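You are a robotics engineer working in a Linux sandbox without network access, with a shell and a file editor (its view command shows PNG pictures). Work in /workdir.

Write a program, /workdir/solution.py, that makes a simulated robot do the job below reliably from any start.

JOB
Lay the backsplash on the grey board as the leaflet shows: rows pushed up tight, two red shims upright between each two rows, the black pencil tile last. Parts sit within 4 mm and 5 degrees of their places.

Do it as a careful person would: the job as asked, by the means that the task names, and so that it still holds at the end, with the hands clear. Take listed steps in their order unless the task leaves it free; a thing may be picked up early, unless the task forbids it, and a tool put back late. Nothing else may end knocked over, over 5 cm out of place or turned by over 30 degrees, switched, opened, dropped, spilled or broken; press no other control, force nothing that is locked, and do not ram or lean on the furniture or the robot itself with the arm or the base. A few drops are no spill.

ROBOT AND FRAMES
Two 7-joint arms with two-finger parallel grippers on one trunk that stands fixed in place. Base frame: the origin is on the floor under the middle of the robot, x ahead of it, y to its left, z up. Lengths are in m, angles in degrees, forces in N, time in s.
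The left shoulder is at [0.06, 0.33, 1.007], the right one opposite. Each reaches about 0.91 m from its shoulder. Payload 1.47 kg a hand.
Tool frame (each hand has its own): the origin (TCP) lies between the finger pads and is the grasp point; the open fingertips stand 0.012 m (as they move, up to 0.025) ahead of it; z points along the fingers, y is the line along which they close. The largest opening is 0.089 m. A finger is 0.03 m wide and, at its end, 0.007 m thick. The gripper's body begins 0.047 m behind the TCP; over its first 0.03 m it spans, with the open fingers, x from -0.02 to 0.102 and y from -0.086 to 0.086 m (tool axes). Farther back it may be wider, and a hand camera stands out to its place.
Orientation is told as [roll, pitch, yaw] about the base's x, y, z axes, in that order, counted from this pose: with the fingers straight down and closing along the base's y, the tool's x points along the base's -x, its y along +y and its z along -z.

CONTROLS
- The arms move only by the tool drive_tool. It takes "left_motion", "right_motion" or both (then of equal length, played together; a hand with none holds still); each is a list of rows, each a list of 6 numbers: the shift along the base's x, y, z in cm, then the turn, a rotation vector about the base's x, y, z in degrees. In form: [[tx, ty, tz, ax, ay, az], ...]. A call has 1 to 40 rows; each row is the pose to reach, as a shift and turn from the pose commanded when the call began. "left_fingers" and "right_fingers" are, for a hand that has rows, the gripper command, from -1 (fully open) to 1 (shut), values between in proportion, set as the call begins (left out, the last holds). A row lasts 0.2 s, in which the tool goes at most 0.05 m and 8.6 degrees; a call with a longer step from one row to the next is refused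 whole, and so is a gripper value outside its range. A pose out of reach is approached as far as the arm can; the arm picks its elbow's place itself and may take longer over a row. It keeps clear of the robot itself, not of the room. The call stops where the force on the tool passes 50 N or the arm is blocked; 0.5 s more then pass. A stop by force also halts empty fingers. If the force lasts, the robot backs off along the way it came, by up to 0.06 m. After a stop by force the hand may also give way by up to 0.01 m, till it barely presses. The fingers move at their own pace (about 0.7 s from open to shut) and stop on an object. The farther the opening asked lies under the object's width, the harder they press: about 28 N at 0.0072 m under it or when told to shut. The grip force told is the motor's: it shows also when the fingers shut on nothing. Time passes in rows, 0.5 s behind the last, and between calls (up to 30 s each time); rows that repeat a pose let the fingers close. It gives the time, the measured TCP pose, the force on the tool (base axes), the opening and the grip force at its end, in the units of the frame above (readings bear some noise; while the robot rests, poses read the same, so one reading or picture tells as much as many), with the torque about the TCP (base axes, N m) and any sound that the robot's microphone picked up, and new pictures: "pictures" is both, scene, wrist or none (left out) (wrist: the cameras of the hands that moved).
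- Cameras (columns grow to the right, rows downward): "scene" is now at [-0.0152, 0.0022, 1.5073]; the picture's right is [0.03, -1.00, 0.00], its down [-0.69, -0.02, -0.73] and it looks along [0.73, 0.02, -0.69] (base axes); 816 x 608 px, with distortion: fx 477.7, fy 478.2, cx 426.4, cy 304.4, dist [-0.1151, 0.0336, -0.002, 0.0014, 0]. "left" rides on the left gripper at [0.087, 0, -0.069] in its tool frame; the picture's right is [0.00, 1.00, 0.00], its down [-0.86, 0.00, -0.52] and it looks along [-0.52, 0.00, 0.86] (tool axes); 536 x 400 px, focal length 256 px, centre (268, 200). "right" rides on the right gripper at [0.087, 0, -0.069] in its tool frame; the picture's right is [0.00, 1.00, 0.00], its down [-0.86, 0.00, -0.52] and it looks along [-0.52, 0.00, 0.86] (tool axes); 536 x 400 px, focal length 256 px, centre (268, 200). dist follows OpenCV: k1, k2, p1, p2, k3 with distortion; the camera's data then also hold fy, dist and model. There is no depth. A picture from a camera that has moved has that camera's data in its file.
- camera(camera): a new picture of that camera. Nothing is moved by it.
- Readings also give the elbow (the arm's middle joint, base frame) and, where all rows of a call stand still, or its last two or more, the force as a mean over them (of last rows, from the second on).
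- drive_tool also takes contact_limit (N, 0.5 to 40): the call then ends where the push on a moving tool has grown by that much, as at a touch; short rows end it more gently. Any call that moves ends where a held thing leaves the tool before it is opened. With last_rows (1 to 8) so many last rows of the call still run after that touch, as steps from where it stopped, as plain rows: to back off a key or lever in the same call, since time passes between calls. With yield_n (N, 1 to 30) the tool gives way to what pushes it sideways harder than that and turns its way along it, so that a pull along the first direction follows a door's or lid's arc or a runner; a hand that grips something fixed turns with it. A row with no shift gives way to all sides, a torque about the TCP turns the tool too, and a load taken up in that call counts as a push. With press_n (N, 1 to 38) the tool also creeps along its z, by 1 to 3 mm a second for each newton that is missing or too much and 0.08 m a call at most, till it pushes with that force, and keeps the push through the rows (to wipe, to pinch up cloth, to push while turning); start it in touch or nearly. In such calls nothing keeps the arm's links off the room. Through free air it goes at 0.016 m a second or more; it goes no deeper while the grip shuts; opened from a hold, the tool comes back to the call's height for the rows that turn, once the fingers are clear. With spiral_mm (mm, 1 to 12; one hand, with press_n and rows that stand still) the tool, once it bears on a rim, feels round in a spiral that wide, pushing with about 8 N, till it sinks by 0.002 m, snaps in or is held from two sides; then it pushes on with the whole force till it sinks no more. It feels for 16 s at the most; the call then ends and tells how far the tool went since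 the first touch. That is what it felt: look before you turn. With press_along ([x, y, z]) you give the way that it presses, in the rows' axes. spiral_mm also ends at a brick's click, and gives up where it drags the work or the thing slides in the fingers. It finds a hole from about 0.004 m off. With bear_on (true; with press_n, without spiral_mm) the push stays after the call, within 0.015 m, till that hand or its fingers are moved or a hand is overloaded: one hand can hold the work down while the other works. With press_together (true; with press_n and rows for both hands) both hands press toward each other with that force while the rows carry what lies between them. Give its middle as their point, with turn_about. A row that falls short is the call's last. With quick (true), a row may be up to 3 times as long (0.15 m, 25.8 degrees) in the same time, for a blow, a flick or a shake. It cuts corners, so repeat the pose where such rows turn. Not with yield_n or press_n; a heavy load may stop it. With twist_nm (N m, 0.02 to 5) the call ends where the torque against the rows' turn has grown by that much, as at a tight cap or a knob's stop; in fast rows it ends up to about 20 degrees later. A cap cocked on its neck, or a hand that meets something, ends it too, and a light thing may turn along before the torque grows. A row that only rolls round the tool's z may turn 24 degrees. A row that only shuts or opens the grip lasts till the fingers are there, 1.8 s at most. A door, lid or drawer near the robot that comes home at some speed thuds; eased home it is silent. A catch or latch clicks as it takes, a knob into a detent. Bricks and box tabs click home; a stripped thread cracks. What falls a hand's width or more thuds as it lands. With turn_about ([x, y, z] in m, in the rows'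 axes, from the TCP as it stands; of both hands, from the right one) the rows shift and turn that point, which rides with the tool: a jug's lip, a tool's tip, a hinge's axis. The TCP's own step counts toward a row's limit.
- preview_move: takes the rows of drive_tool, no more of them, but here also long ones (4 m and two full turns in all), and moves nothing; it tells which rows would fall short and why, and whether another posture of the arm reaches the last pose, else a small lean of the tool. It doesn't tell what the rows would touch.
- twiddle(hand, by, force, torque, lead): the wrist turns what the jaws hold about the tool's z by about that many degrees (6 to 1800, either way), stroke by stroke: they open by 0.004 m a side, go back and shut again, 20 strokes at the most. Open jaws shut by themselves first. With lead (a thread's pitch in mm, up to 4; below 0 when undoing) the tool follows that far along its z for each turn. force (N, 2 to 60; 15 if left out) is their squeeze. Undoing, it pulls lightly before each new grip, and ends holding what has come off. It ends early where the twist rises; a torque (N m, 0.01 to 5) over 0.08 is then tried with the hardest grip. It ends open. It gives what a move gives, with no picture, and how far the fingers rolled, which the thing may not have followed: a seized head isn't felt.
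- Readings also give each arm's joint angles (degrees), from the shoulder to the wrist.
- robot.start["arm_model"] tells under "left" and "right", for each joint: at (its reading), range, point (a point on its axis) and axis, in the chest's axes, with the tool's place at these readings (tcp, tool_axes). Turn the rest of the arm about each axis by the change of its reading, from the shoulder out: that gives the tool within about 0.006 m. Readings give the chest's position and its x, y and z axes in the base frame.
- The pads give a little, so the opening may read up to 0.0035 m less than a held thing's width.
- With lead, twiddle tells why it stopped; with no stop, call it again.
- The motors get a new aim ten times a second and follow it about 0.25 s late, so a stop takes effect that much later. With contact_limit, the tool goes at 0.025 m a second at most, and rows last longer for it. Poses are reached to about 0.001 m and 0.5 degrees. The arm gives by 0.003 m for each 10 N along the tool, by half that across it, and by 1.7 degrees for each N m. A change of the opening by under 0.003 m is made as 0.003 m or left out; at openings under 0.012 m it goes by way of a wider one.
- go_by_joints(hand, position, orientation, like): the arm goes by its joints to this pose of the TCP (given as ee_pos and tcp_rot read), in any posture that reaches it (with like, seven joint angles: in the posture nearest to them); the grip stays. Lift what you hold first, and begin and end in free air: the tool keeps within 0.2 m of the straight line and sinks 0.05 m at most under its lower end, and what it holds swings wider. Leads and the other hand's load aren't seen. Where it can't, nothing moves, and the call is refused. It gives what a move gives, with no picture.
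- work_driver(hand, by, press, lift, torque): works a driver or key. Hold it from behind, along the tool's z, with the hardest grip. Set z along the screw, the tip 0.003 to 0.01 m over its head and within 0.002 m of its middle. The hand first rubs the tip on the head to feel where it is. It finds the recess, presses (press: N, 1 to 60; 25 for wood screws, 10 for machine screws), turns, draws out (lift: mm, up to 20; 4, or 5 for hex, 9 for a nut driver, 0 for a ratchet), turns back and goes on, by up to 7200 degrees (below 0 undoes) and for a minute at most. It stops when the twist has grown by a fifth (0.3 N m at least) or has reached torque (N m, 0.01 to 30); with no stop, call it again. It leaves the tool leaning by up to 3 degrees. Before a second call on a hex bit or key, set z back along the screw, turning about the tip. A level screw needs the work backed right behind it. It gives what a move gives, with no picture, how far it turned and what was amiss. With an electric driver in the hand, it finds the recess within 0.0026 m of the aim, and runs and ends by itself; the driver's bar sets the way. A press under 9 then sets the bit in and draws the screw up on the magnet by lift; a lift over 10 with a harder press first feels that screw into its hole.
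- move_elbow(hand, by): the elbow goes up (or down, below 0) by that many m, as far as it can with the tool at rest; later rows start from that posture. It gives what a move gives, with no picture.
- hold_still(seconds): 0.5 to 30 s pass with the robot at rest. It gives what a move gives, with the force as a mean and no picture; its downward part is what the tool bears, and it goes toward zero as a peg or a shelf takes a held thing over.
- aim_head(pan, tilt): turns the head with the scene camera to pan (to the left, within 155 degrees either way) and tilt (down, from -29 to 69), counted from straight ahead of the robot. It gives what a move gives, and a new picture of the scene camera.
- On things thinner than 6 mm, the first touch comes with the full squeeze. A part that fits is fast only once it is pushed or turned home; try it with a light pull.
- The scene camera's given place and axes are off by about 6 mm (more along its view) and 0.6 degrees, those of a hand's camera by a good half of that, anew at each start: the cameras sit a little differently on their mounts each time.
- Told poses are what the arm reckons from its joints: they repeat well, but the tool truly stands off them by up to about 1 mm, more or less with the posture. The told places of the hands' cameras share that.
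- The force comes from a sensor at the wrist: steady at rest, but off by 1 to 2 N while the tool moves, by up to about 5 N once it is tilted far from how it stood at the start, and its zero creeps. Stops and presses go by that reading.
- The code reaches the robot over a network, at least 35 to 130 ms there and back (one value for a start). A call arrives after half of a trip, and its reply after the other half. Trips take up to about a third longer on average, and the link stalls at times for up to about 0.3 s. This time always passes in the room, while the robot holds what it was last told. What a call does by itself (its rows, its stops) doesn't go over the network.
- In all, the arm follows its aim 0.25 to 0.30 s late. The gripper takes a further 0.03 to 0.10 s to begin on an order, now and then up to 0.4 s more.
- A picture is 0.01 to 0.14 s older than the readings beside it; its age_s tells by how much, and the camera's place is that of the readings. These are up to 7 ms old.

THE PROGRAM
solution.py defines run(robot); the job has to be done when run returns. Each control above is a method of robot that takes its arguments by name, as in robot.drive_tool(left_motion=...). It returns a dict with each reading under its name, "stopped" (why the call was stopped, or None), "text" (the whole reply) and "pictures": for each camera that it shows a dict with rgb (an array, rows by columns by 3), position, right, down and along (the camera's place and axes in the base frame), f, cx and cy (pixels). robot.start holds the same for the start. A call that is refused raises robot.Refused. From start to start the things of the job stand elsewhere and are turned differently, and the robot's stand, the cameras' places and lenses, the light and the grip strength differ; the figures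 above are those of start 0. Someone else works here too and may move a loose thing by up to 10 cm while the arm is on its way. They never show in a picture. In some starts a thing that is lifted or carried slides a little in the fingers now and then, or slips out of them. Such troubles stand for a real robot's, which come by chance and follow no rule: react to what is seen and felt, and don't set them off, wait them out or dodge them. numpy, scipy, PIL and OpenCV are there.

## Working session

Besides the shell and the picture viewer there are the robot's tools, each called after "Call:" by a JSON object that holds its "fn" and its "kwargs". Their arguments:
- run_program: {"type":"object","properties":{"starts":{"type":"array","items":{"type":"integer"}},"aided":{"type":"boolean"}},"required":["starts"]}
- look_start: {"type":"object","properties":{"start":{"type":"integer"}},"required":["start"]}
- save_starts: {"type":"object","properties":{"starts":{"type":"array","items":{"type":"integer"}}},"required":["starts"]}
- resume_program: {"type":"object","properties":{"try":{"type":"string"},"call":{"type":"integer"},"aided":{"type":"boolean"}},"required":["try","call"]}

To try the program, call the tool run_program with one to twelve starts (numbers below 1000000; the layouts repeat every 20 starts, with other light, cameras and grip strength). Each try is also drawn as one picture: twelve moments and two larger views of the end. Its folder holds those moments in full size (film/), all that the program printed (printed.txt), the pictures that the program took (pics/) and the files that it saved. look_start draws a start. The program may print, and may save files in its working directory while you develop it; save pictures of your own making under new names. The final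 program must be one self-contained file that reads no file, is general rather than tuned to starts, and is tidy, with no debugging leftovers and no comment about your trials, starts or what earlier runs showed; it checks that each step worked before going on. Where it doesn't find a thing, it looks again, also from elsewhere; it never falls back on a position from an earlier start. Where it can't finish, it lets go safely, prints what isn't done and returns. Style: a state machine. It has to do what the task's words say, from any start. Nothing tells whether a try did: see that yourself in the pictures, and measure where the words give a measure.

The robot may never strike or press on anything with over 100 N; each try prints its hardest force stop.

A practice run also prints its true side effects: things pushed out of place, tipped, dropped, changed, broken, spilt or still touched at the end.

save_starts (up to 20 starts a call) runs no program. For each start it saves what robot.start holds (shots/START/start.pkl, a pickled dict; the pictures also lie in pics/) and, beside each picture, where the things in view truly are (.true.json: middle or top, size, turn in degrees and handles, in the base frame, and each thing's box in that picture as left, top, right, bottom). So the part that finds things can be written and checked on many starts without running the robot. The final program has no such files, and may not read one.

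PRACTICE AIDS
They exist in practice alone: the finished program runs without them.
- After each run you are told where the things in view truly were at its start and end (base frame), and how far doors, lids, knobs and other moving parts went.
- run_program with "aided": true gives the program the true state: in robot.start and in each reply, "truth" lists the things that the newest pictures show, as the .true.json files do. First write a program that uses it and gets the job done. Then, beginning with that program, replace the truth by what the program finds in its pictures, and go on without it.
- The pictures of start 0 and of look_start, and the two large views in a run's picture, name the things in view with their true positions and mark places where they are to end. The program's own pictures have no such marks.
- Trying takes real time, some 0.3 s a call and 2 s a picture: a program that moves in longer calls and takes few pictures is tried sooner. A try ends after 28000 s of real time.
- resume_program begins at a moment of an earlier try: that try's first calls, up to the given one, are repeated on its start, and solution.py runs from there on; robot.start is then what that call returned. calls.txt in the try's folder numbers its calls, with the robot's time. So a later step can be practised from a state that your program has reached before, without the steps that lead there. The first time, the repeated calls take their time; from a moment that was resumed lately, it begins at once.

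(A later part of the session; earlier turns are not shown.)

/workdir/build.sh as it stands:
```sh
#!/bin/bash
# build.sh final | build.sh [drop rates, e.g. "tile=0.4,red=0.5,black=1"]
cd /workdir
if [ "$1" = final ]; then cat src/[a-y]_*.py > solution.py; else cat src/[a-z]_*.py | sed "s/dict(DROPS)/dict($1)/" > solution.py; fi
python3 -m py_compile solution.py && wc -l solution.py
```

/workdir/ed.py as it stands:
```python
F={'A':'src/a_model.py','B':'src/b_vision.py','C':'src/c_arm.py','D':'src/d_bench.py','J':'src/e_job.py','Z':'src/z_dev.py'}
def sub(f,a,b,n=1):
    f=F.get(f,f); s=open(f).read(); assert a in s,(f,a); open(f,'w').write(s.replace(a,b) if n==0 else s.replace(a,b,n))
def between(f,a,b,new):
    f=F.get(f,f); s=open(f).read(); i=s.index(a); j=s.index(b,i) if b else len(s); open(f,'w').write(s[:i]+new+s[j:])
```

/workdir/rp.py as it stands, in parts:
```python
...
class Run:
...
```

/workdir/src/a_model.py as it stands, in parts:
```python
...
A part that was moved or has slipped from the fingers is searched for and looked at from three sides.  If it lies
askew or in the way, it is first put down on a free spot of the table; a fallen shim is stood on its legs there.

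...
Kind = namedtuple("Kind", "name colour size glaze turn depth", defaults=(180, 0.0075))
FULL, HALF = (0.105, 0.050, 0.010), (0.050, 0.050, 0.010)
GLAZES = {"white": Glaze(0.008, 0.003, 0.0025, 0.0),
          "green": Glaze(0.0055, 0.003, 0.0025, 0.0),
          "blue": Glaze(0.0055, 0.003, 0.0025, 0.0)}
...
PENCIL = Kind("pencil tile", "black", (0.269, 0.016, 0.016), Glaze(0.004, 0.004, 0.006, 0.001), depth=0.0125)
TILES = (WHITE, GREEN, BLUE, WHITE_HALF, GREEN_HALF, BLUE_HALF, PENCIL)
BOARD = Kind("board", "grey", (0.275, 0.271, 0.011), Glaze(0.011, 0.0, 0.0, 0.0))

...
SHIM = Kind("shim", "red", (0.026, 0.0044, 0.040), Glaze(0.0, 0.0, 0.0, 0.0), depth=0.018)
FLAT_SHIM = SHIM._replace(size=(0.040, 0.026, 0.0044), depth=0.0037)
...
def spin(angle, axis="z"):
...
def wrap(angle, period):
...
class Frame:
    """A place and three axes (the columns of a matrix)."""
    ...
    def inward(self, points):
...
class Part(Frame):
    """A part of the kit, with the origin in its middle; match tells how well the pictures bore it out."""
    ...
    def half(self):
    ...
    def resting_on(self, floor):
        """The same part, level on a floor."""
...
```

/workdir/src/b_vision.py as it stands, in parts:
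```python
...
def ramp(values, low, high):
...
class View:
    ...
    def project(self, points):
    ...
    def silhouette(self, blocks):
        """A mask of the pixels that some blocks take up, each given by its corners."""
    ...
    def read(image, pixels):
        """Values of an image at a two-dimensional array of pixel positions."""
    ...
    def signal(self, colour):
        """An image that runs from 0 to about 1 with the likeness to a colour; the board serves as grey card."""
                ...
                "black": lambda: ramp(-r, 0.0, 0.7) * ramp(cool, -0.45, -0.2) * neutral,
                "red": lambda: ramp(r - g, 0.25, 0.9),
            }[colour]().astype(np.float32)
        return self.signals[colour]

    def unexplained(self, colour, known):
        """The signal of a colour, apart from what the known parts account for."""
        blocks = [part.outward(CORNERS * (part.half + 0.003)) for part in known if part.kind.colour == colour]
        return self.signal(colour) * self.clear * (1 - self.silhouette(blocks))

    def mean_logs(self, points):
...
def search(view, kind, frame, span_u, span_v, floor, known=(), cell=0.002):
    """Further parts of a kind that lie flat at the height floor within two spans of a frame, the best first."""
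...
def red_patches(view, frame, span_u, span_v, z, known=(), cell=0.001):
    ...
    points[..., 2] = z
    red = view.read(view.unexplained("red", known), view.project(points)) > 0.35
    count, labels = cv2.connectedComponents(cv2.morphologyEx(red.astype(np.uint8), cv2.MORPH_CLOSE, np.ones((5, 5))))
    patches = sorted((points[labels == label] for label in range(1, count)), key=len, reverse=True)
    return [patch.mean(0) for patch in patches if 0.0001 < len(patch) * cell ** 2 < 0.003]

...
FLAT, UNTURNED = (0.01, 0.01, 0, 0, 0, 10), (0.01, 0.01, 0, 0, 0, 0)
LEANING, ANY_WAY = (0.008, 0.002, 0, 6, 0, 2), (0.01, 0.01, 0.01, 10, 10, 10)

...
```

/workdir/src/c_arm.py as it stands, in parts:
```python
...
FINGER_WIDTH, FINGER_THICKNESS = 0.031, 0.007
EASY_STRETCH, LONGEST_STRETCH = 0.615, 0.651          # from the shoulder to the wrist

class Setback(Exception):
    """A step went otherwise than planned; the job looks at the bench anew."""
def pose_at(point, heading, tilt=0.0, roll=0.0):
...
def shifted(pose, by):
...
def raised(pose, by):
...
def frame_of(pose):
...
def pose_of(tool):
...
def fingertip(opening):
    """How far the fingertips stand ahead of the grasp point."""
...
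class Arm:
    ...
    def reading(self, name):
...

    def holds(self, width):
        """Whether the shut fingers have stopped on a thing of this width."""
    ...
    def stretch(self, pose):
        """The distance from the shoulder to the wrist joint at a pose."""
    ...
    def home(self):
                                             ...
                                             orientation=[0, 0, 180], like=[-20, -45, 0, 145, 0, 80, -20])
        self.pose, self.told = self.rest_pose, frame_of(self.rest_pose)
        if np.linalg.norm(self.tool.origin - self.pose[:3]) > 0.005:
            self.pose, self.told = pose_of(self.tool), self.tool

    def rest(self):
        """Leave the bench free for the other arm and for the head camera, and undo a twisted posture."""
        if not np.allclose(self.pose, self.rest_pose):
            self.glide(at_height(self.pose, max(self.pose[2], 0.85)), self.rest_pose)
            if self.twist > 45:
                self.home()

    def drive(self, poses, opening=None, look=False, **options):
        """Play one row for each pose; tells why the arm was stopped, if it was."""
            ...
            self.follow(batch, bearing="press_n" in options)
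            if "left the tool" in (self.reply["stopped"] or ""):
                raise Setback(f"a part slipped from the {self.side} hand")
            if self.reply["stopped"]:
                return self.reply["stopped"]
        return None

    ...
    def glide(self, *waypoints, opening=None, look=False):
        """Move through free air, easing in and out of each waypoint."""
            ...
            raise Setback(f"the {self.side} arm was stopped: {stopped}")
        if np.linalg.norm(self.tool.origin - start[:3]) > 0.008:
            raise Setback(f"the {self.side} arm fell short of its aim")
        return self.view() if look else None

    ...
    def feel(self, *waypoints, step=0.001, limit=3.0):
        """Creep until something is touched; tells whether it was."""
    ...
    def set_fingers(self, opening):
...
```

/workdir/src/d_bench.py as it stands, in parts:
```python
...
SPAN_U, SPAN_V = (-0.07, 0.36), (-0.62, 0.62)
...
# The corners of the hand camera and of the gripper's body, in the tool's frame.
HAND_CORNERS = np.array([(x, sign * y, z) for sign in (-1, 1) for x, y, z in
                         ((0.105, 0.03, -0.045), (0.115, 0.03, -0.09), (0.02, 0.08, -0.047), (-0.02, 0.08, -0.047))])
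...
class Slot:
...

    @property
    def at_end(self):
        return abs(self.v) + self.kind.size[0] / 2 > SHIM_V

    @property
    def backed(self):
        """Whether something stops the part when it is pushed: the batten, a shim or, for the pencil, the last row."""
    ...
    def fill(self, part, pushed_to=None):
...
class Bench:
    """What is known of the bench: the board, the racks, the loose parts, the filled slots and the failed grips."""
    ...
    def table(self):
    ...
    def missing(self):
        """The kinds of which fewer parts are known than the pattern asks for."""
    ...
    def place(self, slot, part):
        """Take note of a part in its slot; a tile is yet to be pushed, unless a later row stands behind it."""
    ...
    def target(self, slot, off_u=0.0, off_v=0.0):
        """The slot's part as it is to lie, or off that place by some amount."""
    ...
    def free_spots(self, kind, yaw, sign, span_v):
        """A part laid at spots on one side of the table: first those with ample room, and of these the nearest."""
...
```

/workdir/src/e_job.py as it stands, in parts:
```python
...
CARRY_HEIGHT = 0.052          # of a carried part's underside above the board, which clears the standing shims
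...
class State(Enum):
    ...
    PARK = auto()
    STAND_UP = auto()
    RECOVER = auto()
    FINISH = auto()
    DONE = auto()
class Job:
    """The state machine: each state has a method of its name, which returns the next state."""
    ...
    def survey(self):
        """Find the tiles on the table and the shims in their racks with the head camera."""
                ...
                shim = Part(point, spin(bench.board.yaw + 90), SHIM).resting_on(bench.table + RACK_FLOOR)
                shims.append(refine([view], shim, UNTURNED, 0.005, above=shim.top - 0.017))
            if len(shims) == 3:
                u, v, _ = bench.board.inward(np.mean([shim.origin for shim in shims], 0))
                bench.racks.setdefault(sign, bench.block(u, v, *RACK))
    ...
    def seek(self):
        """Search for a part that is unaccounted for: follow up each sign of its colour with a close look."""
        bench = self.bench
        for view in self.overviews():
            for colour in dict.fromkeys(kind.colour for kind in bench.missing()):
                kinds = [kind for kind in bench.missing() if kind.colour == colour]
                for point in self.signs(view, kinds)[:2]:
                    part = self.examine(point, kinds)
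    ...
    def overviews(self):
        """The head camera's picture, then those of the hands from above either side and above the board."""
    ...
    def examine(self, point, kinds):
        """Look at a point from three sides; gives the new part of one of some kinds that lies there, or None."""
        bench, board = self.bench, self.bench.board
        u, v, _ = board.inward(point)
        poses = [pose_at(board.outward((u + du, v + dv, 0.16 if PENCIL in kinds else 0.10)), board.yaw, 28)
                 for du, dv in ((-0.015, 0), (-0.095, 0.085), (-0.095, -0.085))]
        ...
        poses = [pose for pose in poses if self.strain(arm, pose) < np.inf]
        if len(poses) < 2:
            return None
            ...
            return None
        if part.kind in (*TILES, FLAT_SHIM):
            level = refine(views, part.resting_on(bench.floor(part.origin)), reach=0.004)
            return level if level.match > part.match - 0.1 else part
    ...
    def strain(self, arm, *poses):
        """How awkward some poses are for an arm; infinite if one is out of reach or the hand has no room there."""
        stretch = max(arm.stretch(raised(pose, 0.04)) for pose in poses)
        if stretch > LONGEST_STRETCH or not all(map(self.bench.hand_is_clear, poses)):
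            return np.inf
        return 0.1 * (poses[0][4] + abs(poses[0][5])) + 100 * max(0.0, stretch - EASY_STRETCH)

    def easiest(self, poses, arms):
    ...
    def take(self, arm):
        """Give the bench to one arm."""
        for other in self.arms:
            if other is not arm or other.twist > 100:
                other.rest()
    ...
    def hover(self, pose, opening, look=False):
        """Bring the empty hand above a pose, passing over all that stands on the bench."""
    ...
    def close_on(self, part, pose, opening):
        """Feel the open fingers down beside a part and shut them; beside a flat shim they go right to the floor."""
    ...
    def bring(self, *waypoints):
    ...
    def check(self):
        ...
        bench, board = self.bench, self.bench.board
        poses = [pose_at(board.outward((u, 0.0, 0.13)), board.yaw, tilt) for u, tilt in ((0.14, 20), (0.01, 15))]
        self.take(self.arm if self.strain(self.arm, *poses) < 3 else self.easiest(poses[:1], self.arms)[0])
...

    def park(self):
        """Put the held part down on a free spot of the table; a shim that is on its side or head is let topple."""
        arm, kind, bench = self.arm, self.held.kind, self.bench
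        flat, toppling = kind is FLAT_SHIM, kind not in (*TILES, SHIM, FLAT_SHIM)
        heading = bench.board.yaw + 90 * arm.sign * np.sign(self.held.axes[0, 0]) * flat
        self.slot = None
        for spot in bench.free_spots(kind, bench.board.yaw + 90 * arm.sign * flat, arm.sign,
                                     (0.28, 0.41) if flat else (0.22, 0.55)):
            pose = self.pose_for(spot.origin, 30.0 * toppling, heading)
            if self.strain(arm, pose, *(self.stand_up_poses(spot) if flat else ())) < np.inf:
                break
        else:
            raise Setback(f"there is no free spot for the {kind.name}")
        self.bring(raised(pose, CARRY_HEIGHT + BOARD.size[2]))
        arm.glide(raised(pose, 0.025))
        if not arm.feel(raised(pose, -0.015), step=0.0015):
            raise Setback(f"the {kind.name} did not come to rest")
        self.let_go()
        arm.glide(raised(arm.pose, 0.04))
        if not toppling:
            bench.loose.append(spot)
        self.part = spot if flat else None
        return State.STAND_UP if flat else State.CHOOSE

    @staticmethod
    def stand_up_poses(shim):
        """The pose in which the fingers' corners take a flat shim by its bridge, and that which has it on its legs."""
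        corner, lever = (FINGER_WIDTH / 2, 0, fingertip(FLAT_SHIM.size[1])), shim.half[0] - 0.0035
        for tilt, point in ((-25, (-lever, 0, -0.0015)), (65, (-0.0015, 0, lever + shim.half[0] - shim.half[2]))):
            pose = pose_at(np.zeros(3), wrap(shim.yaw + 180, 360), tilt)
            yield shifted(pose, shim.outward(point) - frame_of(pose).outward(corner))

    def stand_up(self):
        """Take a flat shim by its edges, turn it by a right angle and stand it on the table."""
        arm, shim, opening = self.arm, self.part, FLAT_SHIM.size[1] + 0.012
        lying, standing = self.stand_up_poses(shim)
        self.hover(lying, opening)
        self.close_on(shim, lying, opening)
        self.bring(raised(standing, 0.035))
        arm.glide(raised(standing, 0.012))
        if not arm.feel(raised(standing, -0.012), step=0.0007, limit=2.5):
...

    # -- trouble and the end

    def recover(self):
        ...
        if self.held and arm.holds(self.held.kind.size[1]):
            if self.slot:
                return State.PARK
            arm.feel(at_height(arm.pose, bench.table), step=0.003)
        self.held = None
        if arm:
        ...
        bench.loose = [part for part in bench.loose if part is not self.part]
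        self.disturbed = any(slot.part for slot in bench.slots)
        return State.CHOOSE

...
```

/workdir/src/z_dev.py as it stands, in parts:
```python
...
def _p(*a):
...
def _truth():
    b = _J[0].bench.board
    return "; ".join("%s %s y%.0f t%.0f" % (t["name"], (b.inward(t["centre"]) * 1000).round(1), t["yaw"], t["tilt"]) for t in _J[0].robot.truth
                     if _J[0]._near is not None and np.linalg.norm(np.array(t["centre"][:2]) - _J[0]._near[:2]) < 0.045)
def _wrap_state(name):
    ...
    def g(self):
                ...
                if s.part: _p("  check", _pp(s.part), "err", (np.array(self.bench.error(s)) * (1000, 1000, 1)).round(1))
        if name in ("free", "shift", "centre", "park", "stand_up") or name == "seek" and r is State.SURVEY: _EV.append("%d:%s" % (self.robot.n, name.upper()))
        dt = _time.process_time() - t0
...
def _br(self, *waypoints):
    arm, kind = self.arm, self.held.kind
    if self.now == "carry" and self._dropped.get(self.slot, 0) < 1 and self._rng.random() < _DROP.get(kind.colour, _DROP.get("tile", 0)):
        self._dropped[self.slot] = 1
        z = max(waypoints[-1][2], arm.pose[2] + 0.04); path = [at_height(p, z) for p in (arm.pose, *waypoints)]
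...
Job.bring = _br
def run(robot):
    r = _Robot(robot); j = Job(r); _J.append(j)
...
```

View /workdir/v/a.png

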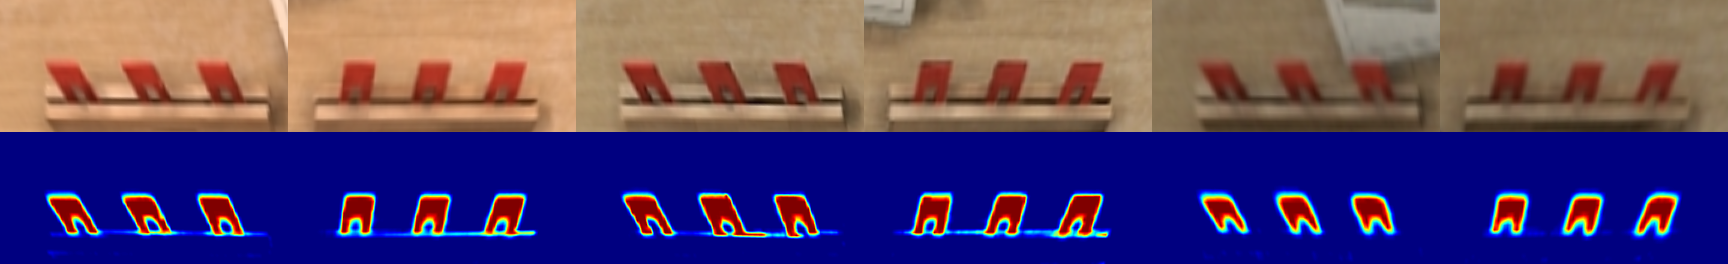

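```bash
cd /workdir && python3 - <<'E'
from ed import *
# model
sub('A','''BOARD = Kind("board"''','''UPTURNED = tuple(Kind("upturned tile", "bare", size, GLAZES["white"], turn) for size, turn in ((FULL, 180), (HALF, 90)))
BOARD = Kind("board"''')
sub('A','''CORNERS = np.array''','''TO_UPEND = (FLAT_SHIM, *UPTURNED)
CORNERS = np.array''')
sub('A','''askew or in the way, it is first put down on a free spot of the table; a fallen shim is stood on its legs there.''',
'''askew or in the way, it is first put down on a free spot of the table.  There a fallen shim is stood on its legs and
an upturned tile is turned over.''')
# vision
sub('B','''                "red": lambda: ramp(r - g, 0.25, 0.9),
''','''                "red": lambda: ramp(r - g, 0.25, 0.9),
                "bare": lambda: ramp(-abs(cool + 0.235), -0.125, -0.06) * ramp(light, -0.5, -0.25) * neutral,
''')
sub('B','''        """The signal of a colour, apart from what the known parts account for."""
''','''        """The signal of a colour, apart from what the known parts account for; bare clay does not pass for white."""
''')
sub('B','''        return self.signal(colour) * self.clear * (1 - self.silhouette(blocks))
''','''        signal = self.signal(colour) * self.clear * (1 - self.silhouette(blocks))
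        return signal * (1 - self.signal("bare")) if colour == "white" else signal
''')
sub('B','''    red = view.read(view.unexplained("red", known), view.project(points)) > 0.35
    count, labels = cv2.connectedComponents(cv2.morphologyEx(red.astype(np.uint8), cv2.MORPH_CLOSE, np.ones((5, 5))))
''','''    red = (view.read(view.unexplained("red", known), view.project(points)) > 0.4).astype(np.uint8)
    count, labels = cv2.connectedComponents(cv2.morphologyEx(red, cv2.MORPH_OPEN, np.ones((5, 5))))
''')
sub('B','(0.008, 0.002, 0, 6, 0, 2)','(0.008, 0.002, 0, 6, 0, 0.3)')
# arm
sub('C','EASY_STRETCH, LONGEST_STRETCH = 0.615, 0.651          # from the shoulder to the wrist','SHORTEST_STRETCH, EASY_STRETCH, LONGEST_STRETCH = 0.15, 0.615, 0.651          # from the shoulder to the wrist')
between('C','    @property\n    def twist','    def holds','''    @property
    def drift(self):
        """How far the shoulder's joints are turned from their middles; they drift as the arm picks its elbow's place."""
        return abs(self.reading("joint angles")[[0, 2]]).max()

''')
between('C','        self.pose, self.told = self.rest_pose, frame_of(self.rest_pose)\n','    def rest(self)','''        self.pose, self.told = self.rest_pose, frame_of(self.rest_pose)
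        self.arrived()

    def arrived(self):
        """Whether the tool is at the pose that it was told; if not, the record goes on from where it is."""
        aim, tool = frame_of(self.pose), self.tool
        if np.linalg.norm(tool.origin - aim.origin) < 0.008 and abs(tool.axes - aim.axes).max() < 0.07:
            return True
        self.pose, self.told = pose_of(tool), tool
        return False

''')
sub('C','undo a twisted posture','undo a drift of the posture')
sub('C','self.twist > 45','self.drift > 40')
sub('C','''            if "left the tool" in (self.reply["stopped"] or ""):
                raise Setback(f"a part slipped from the {self.side} hand")
            if self.reply["stopped"]:
                return self.reply["stopped"]
''','''            stopped, arrived = self.reply["stopped"], self.arrived()
            if "left the tool" in (stopped or ""):
                raise Setback(f"a part slipped from the {self.side} hand")
            if stopped:
                return stopped
            if not arrived:
                raise Setback(f"the {self.side} arm fell short of its aim")
''')
sub('C','''        if np.linalg.norm(self.tool.origin - start[:3]) > 0.008:
            raise Setback(f"the {self.side} arm fell short of its aim")
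''','')
# job
sub('J','other.twist > 100','other.drift > 100')
sub('J','    STAND_UP = auto()\n','    STAND_UP = auto()\n    TURN_OVER = auto()\n')
sub('J','''                shims.append(refine([view], shim, UNTURNED, 0.005, above=shim.top - 0.017))
''','''                shims.append(refine([view], shim, UNTURNED, 0.005, above=shim.top - 0.017))
            shims = [shim for shim in shims if shim.match > 0.6]
''')
sub('J','''        bench = self.bench
        for view in self.overviews():
            for colour in dict.fromkeys(kind.colour for kind in bench.missing()):
                kinds = [kind for kind in bench.missing() if kind.colour == colour]
''','''        bench, sought = self.bench, self.bench.missing()
        sought += [kind for kind in UPTURNED if any(other.size == kind.size for other in sought)]
        for view in self.overviews():
            for colour in dict.fromkeys(kind.colour for kind in sought):
                kinds = [kind for kind in sought if kind.colour == colour]
''')
between('J','''        bench, board = self.bench, self.bench.board
        u, v, _ = board.inward(point)
''','''        if len(poses) < 2:''','''        bench, board, options = self.bench, self.bench.board, []
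        (u, v, _), h = board.inward(point), 0.16 if PENCIL in kinds else 0.10
        for arm, tilt in product(sorted(self.arms, key=lambda arm: np.linalg.norm(arm.shoulder - point)), (28, 0)):
            poses = [pose_at(board.outward((u + du - 0.0015 * tilt, v + dv, h)), board.yaw, tilt)
                     for du, dv in ((0.027, 0), (-0.053, 0.085), (-0.053, -0.085))]
            options.append((arm, [pose for pose in poses if self.strain(arm, pose) < np.inf]))
        arm, poses = max(options, key=lambda option: len(option[1]))
''')
sub('J','if part.kind in (*TILES, FLAT_SHIM):\n            level','if part.kind in TILES + TO_UPEND:\n            level')
sub('J','''        stretch = max(arm.stretch(raised(pose, 0.04)) for pose in poses)
        if stretch > LONGEST_STRETCH or not all(map(self.bench.hand_is_clear, poses)):
            return np.inf
        return 0.1 * (poses[0][4] + abs(poses[0][5])) + 100 * max(0.0, stretch - EASY_STRETCH)
''','''        stretches = [arm.stretch(raised(pose, 0.04)) for pose in poses]
        reached = all(SHORTEST_STRETCH < stretch < LONGEST_STRETCH for stretch in stretches)
        if not reached or not all(map(self.bench.hand_is_clear, poses)):
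            return np.inf
        return 0.1 * (poses[0][4] + abs(poses[0][5])) + 100 * max(0.0, max(stretches) - EASY_STRETCH)
''')
sub('J','((0.14, 20), (0.01, 15))','((0.195, 10), (0.01, 15))')
between('J','    def park(self):','    # -- trouble and the end','''    def park(self):
        """Put the held part down on a free spot of the table; a shim that is on its side or head is let topple."""
        arm, kind, bench = self.arm, self.held.kind, self.bench
        upend, toppling = kind in TO_UPEND, kind not in (*TILES, *TO_UPEND, SHIM)
        outward = bench.board.yaw + 90 * arm.sign * upend
        heading = outward if not upend or kind is FLAT_SHIM and self.held.axes[0, 0] > 0 else outward - 180 * arm.sign
        self.slot = None
        for spot in bench.free_spots(kind, outward, arm.sign, (0.28, 0.43) if upend else (0.22, 0.57)):
            pose = self.pose_for(spot.origin, 30.0 * toppling, heading)
            if self.strain(arm, pose, *(self.upending(spot) if upend else ())) < np.inf:
                break
        else:
            raise Setback(f"there is no free spot for the {kind.name}")
        self.bring(raised(pose, CARRY_HEIGHT + BOARD.size[2]))
        arm.glide(raised(pose, 0.025))
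        if not arm.feel(raised(pose, -0.015), step=0.0015):
            raise Setback(f"the {kind.name} did not come to rest")
        self.let_go()
        arm.glide(raised(arm.pose, 0.04))
        if not toppling:
            bench.loose.append(spot)
        self.part = spot
        if upend:
            return State.STAND_UP if kind is FLAT_SHIM else State.TURN_OVER
        return State.CHOOSE

    @staticmethod
    def upending(part):
        """The pose in which the fingers' corners take a flat part by one end, and that which has it on the other end.

        A shim is then upright, while a tile leans so far over that it will topple onto its other face.
        """
        corner, lever = (FINGER_WIDTH / 2, 0, fingertip(part.kind.size[1])), part.half[0] - 0.0035
        for tilt, h in ((-25, part.half[2] - part.kind.depth),
                        (62 if part.kind is FLAT_SHIM else 79, lever + part.half[0] - part.half[2])):
            pose = pose_at(np.zeros(3), wrap(part.yaw + 180, 360), tilt)
            yield shifted(pose, part.outward((-lever, 0, h)) - frame_of(pose).outward(corner))

    def upend(self):
        """Take the parked part by its edges and swing it upright; gives the pose in which it touches the table."""
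        part, opening = self.part, self.part.kind.size[1] + 0.012
        lying, upended = self.upending(part)
        self.hover(lying, opening)
        self.close_on(part, lying, opening)
        self.bring(raised(upended, 0.035))
        return upended

    def leave_upended(self):
        arm, self.held = self.arm, None
        arm.set_fingers(arm.opening + 0.02)
        clear = raised(arm.pose, 0.08)
        arm.glide(clear, pose_at(clear[:3], clear[3]))

    def stand_up(self):
        """Stand a flat shim on its legs."""
        arm, shim, standing = self.arm, self.part, self.upend()
        arm.glide(raised(standing, 0.012))
        if not arm.feel(raised(standing, -0.012), step=0.0007, limit=2.5):
            raise Setback("the shim did not come to stand")
        self.leave_upended()
        middle = shim.outward((0.005 - shim.half[0], 0, 0))
        self.bench.loose.append(Part(middle, spin(shim.yaw + 90), SHIM).resting_on(self.bench.table))
        return State.CHOOSE

    def turn_over(self):
        """Let an upturned tile topple onto its back from just above the table; it is then searched for anew."""
        self.arm.glide(raised(self.upend(), 0.015))
        self.leave_upended()
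        return State.CHOOSE

''')
sub('J','''            if self.slot:
                return State.PARK
''','''            if self.slot:
                self.take(arm)
                return State.PARK
''')
sub('J','''        self.disturbed = any(slot.part for slot in bench.slots)
''','''        self.disturbed, self.searches = any(slot.part for slot in bench.slots), 0
''')
# dev hooks
sub('Z','"park", "stand_up")','"park", "stand_up", "turn_over")')
sub('Z','''def run(robot):''','''_survey = Job.survey
def _sv(self):
    global TO_UPEND
    r = _survey(self)
    if not hasattr(self, "_flipped"):
        self._flipped = True
        for p in self.bench.loose:
            if p.kind in TILES[:6] and self._rng.random() < _DROP.get("flip", 0):
                p.kind = p.kind._replace(name="flip me"); TO_UPEND += (p.kind,)
    return r
Job.survey = _sv
_leave = Job.leave_upended
def _lv(self):
    if self.held.kind is FLAT_SHIM:
        self.robot.camera(camera=self.arm.side); self._near = self.arm.pose[:3]; _p("  STANDING", _truth())
    _leave(self)
Job.leave_upended = _lv
def run(robot):''')
sub('Z','self._dropped.get(self.slot, 0) < 1 and','self._dropped.get(self.slot, 0) < _DROP.get("times", 1) and')
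sub('Z','self._dropped[self.slot] = 1','self._dropped[self.slot] = self._dropped.get(self.slot, 0) + 1')
sub('Z','''"%s %s y%.0f t%.0f" %''','''"%s %s y%.0f t%.1f" %''')
E
cat > t_bare.py <<'E'
from rp import *
# 1. survey on all recorded first head views; 2. bare searches must stay empty where nothing is upturned
class Rb:
    start={}
    def camera(s,camera): return {'pictures':{'scene':s.pic}}
for d in sorted(sum([glob.glob(f'runs/{int(r):03d}_*') for r in sys.argv[1:]],[])):
    try: R=Run(d)
    except Exception as e: continue
    heads=[n for n in R.rec['views'] if n in R.file and 'scene' in R.file[n]][1:]
    out=[]
    for n in heads:
        v=R.view(n); b=Bench(R.board)
        if n==heads[0]:
            j=Job(Rb()); j.bench=b; j.head_look=lambda: v; j.survey(); out.append('survey %d racks %d minm %.2f'%(len(b.loose),len(b.racks),min(p.match for p in b.loose)))
        f=[p for k in UPTURNED for p in search(v,k,R.board,SPAN_U,SPAN_V,b.table+0.004)]
        if f: out.append('%d:'%n+' '.join('%s%.2f'%((R.board.inward(p.origin)[:2]*1000).round(),p.match) for p in f))
    print(d[5:],len(heads),' | '.join(out)[:400])
E
python3 t_bare.py 12 14 15
```

```text
012_start21 1 survey 19 racks 2 minm 1.00 | 19:[ 198. -342.]0.38 [ 258. -410.]0.33 [ 132. -294.]0.31 [  60. -344.]0.29
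012_start23 1 survey 19 racks 2 minm 1.00 | 18:[ 220. -370.]0.35 [ 220. -368.]0.37 [132. 468.]0.32 [ 136. -268.]0.29
012_start24 5 survey 19 racks 2 minm 1.00
012_start25 1 survey 19 racks 2 minm 0.99 | 18:[ 224. -364.]0.38 [ -30. -332.]0.29 [ 192. -366.]0.35 [ 262. -404.]0.35 [  -4. -348.]0.32 [134. 466.]0.30
012_start26 2 survey 19 racks 2 minm 0.99 | 18:[ 198. -342.]0.30 [ 196. -346.]0.34 [ 264. -408.]0.32 | 50:[ 198. -344.]0.30 [ 196. -346.]0.37 [ 264. -408.]0.31
012_start27 5 survey 19 racks 2 minm 0.99 | 18:[ 202. -338.]0.29 [ 262. -408.]0.34 [ 210. -358.]0.33 [  50. -326.]0.29 [  42. -406.]0.28 | 172:[ 200. -344.]0.30 [ -30. -332.]0.28 [ 216. -356.]0.34 [  -2. -354.]0.33 [  44. -414.]0.31 [ 130. -290.]0.29 | 196:[ 200. -338.]0.29 [ 212. -358.]0.37 [  -2. -350.]0.35 [  44. -416.]0.31 [ 262. -408.]0.30 [ 130. -292.]0.29 | 220:[ 202. -344.]0.31 [ 214. -358.]0.36 [  -4. 
012_start28 2 survey 19 racks 2 minm 1.00
012_start29 3 survey 19 racks 2 minm 1.00 | 18:[ 202. -340.]0.35 [  66. -326.]0.30 [ 264. -408.]0.41 [ 218. -358.]0.36 [  48. -328.]0.33 | 169:[ 224. -384.]0.37 [  66. -328.]0.29 [ 200. -338.]0.37 [  50. -332.]0.31 | 269:[ 224. -382.]0.35 [  22. -340.]0.34 [  42. -412.]0.36 [   0. -352.]0.34 [ 196. -340.]0.31
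014_start7 9 survey 19 racks 2 minm 0.97 | 18:[ 214. -360.]0.32 [ 258. -412.]0.29 | 24:[ 204. -346.]0.29 [ 212. -358.]0.34 [ 258. -412.]0.30 | 36:[ 214. -358.]0.35 | 131:[ 202. -344.]0.29 [ 214. -358.]0.37 [  50. -326.]0.29 | 168:[ 214. -358.]0.38 | 201:[ 216. -358.]0.34 [  48. -332.]0.28 | 336:[296. 344.]0.30 [ 204. -344.]0.29 [ 214. -358.]0.35 [296. 340.]0.33 [ 130. -290.]0.28 | 379:[296. 336.]0.31 [ 214. -3
015_start10 10 survey 19 racks 2 minm 1.00 | 434:[308. 334.]0.29 [300. 360.]0.31 [ 202. -368.]0.29 | 548:[302. 332.]0.30 [300. 356.]0.33 [ 214. -366.]0.30 | 564:[302. 330.]0.30 [300. 358.]0.32 [ 214. -360.]0.31
015_start11 13 survey 19 racks 2 minm 1.00 | 18:[ 204. -350.]0.30 [ 240. -406.]0.33 [ 220. -358.]0.32 | 19:[ 204. -350.]0.30 [ 238. -406.]0.32 [ 212. -362.]0.30 | 90:[ 200. -356.]0.32 [ 248. -404.]0.33 [ 220. -358.]0.33 | 105:[ 200. -356.]0.32 [ 212. -360.]0.33 [ 232. -406.]0.30 | 164:[ 200. -356.]0.30 [ 238. -404.]0.32 [ 214. -360.]0.31 | 242:[ 228. -384.]0.35 [ 288. -226.]0.32 [ 198. -342.]0.31 [ 236. -406.]0.
015_start12 18 survey 19 racks 2 minm 1.00 | 18:[ 234. -408.]0.29 | 24:[ 234. -406.]0.28 | 36:[ 236. -408.]0.32 | 61:[ 234. -406.]0.32 | 127:[ 198. -350.]0.29 [ 234. -408.]0.28 | 266:[ 198. -342.]0.29 | 396:[180. 212.]0.51 [170. 218.]0.99 | 479:[224. 110.]0.34 [198. 108.]0.61 [ 198. -342.]0.28 | 497:[204. 106.]0.33 [196. 112.]0.60 | 568:[224. 110.]0.33 [198. 112.]0.60 | 603:[224. 110.]0.34 [198. 110.]0.61 | 611:
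015_start13 5 survey 19 racks 2 minm 1.00 | 18:[ 240. -408.]0.30 [ 254. -410.]0.41 [  58. -336.]0.34 | 54:[ 252. -396.]0.31 [ 254. -408.]0.40 [  48. -332.]0.37 [ 128. -292.]0.31 [ -12. -344.]0.28 | 122:[ 250. -396.]0.31 [  70. -332.]0.29 [ 254. -408.]0.43 [  48. -332.]0.36 [ -12. -344.]0.30 | 237:[ 226. -384.]0.37 [  70. -332.]0.28 [  52. -334.]0.36 [ 214. -368.]0.34 [ 130. -292.]0.29 [132. 466.]0.28 | 284:[ 22
015_start14 8 survey 19 racks 2 minm 1.00 | 19:[ 236. -404.]0.37 [ 138. -268.]0.29 | 41:[ 238. -404.]0.39 [ 196. -338.]0.30 | 107:[ 84. 212.]0.51 [ 84. 214.]0.98 [ 238. -402.]0.36 | 115:[102. 218.]0.51 [ 84. 214.]0.98 [ 234. -404.]0.36 | 116:[102. 218.]0.52 [ 202. -352.]0.28 [ 84. 214.]0.97 [ 238. -404.]0.34 [ 200. -338.]0.30 | 124:[ 98. 216.]0.53 [ 84. 214.]0.94 [ 238. -404.]0.34 | 125:[ 98. 216.]0.52 [ 82. 21
015_start7 9 survey 19 racks 2 minm 0.99 | 18:[ 216. -358.]0.33 [ 262. -410.]0.29 | 27:[ 214. -358.]0.37 [ 262. -412.]0.29 [  48. -334.]0.28 | 96:[ 204. -346.]0.28 [ 216. -358.]0.33 | 131:[ 202. -344.]0.29 [ 212. -358.]0.35 [  50. -326.]0.30 [ -12. -338.]0.28 | 166:[ 214. -358.]0.36 [ 262. -408.]0.30 | 204:[ 212. -360.]0.33 [ 288. -222.]0.32 [  42. -330.]0.30 | 219:[ 202. -338.]0.28 [ 218. -358.]0.36 [ 290. -2
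```

```bash
cd /workdir && python3 - <<'E'
from ed import *
sub('B','ramp(-abs(cool + 0.235), -0.125, -0.06)','ramp(-abs(cool + 0.22), -0.105, -0.045)')
E
python3 t_bare.py 12 14 15 | cut -c1-250 | grep "|"; python3 t_unit.py 2>&1 | tail -12 | cut -c1-200; awk 'length>120{print FILENAME": "FNR}' src/[a-y]*.py
```

```text
014_start7 9 survey 19 racks 2 minm 0.97 | 336:[296. 358.]0.29 | 379:[296. 344.]0.29
015_start11 13 survey 19 racks 2 minm 1.00 | 466:[300. 352.]0.29 | 591:[300. 356.]0.31
015_start12 18 survey 19 racks 2 minm 1.00 | 396:[170. 218.]0.49 [170. 218.]1.00 | 479:[222. 106.]0.32 [198. 108.]0.54 | 497:[188.  92.]0.30 [198. 108.]0.56 | 568:[224. 108.]0.30 [198. 110.]0.55 | 603:[224. 108.]0.30 [198. 110.]0.56 | 611:[224. 108.]
015_start14 8 survey 19 racks 2 minm 1.00 | 107:[ 84. 212.]0.50 [ 82. 214.]0.99 | 115:[100. 218.]0.50 [ 82. 214.]0.99 | 116:[102. 218.]0.51 [ 82. 214.]0.99 | 124:[ 98. 216.]0.52 [ 80. 214.]0.97 | 125:[ 98. 216.]0.52 [ 80. 214.]0.98 | 133:[ 98. 218.]0
19 [] dict_keys([-1, 1]) 1.6133058071136475
State.APPROACH white tile of row 1 at +82 mm left [ 0.3411  0.3291  0.7656 -7.9641  0.      0.    ] 0.018 0.19893622398376465
[ 0.5    0.2    0.777 30.    20.     0.   ] 0.02700821176170235
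[  0.5064   0.1969   0.772   32.613   -9.6559 -15.2207]
shim [ 70.  370.   -8.8] [ 0.  0. 90.] m0.90 0.046735525131225586
Traceback (most recent call last):
  File "/workdir/t_unit.py", line 11, in <module>
    P=list(j.stand_up_poses(s)); print([(R.board.inward(p[:3])*1000,p[3:]) for p in P],j.strain(arm,*P))
           ^^^^^^^^^^^^^^^^
AttributeError: 'Job' object has no attribute 'stand_up_poses'
src/c_arm.py: 86
```

```bash
cd /workdir && python3 - <<'E'
from ed import *
sub('C',"How far the shoulder's joints are turned from their middles; they drift as the arm picks its elbow's place.","How far the shoulder's joints are off their middles; they drift as the arm picks its elbow's place.")
E
sed -i 's/stand_up_poses/upending/' t_unit.py; cat > t_up.py <<'E'
from rp import *
class Rb: start={}
for x0,yc in product((0.32,0.47),(-0.09,0.11)):
    j=Job(Rb()); j.bench=b=Bench(Frame(np.array([x0,yc,0.751]),np.eye(3)))
    for s in b.slots[:13]: s.fill(b.target(s))
    for arm in j.arms:
        o=[]
        for kind in TO_UPEND:
            sp=b.free_spots(kind,90*arm.sign,arm.sign,(0.28,0.43)); ok=[s for s in sp if j.strain(arm,*j.upending(s))<np.inf]
            o.append('%d/%d %s'%(len(ok),len(sp),(b.board.inward(ok[0].origin)[:2]*1000).round() if ok else None))
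        print(x0,yc,arm.side,o)
E
python3 t_up.py; ./build.sh "tile=0.25,red=0.6,black=1,flip=0.2"
```

```text
0.32 -0.09 left ['130/130 [130. 280.]', '107/110 [118. 280.]', '130/130 [135. 280.]']
0.32 -0.09 right ['130/130 [ 130. -280.]', '107/110 [ 118. -280.]', '130/130 [ 135. -280.]']
0.32 0.11 left ['130/130 [130. 280.]', '107/110 [118. 280.]', '130/130 [135. 280.]']
0.32 0.11 right ['130/130 [ 130. -280.]', '107/110 [ 118. -280.]', '130/130 [ 135. -280.]']
0.47 -0.09 left ['130/130 [130. 280.]', '107/110 [117. 280.]', '130/130 [135. 280.]']
0.47 -0.09 right ['128/130 [ 130. -280.]', '105/110 [ 117. -280.]', '119/130 [ 135. -280.]']
0.47 0.11 left ['125/130 [130. 280.]', '102/110 [117. 280.]', '113/130 [135. 280.]']
0.47 0.11 right ['130/130 [ 130. -280.]', '107/110 [ 117. -280.]', '130/130 [ 135. -280.]']
1731 solution.py
```

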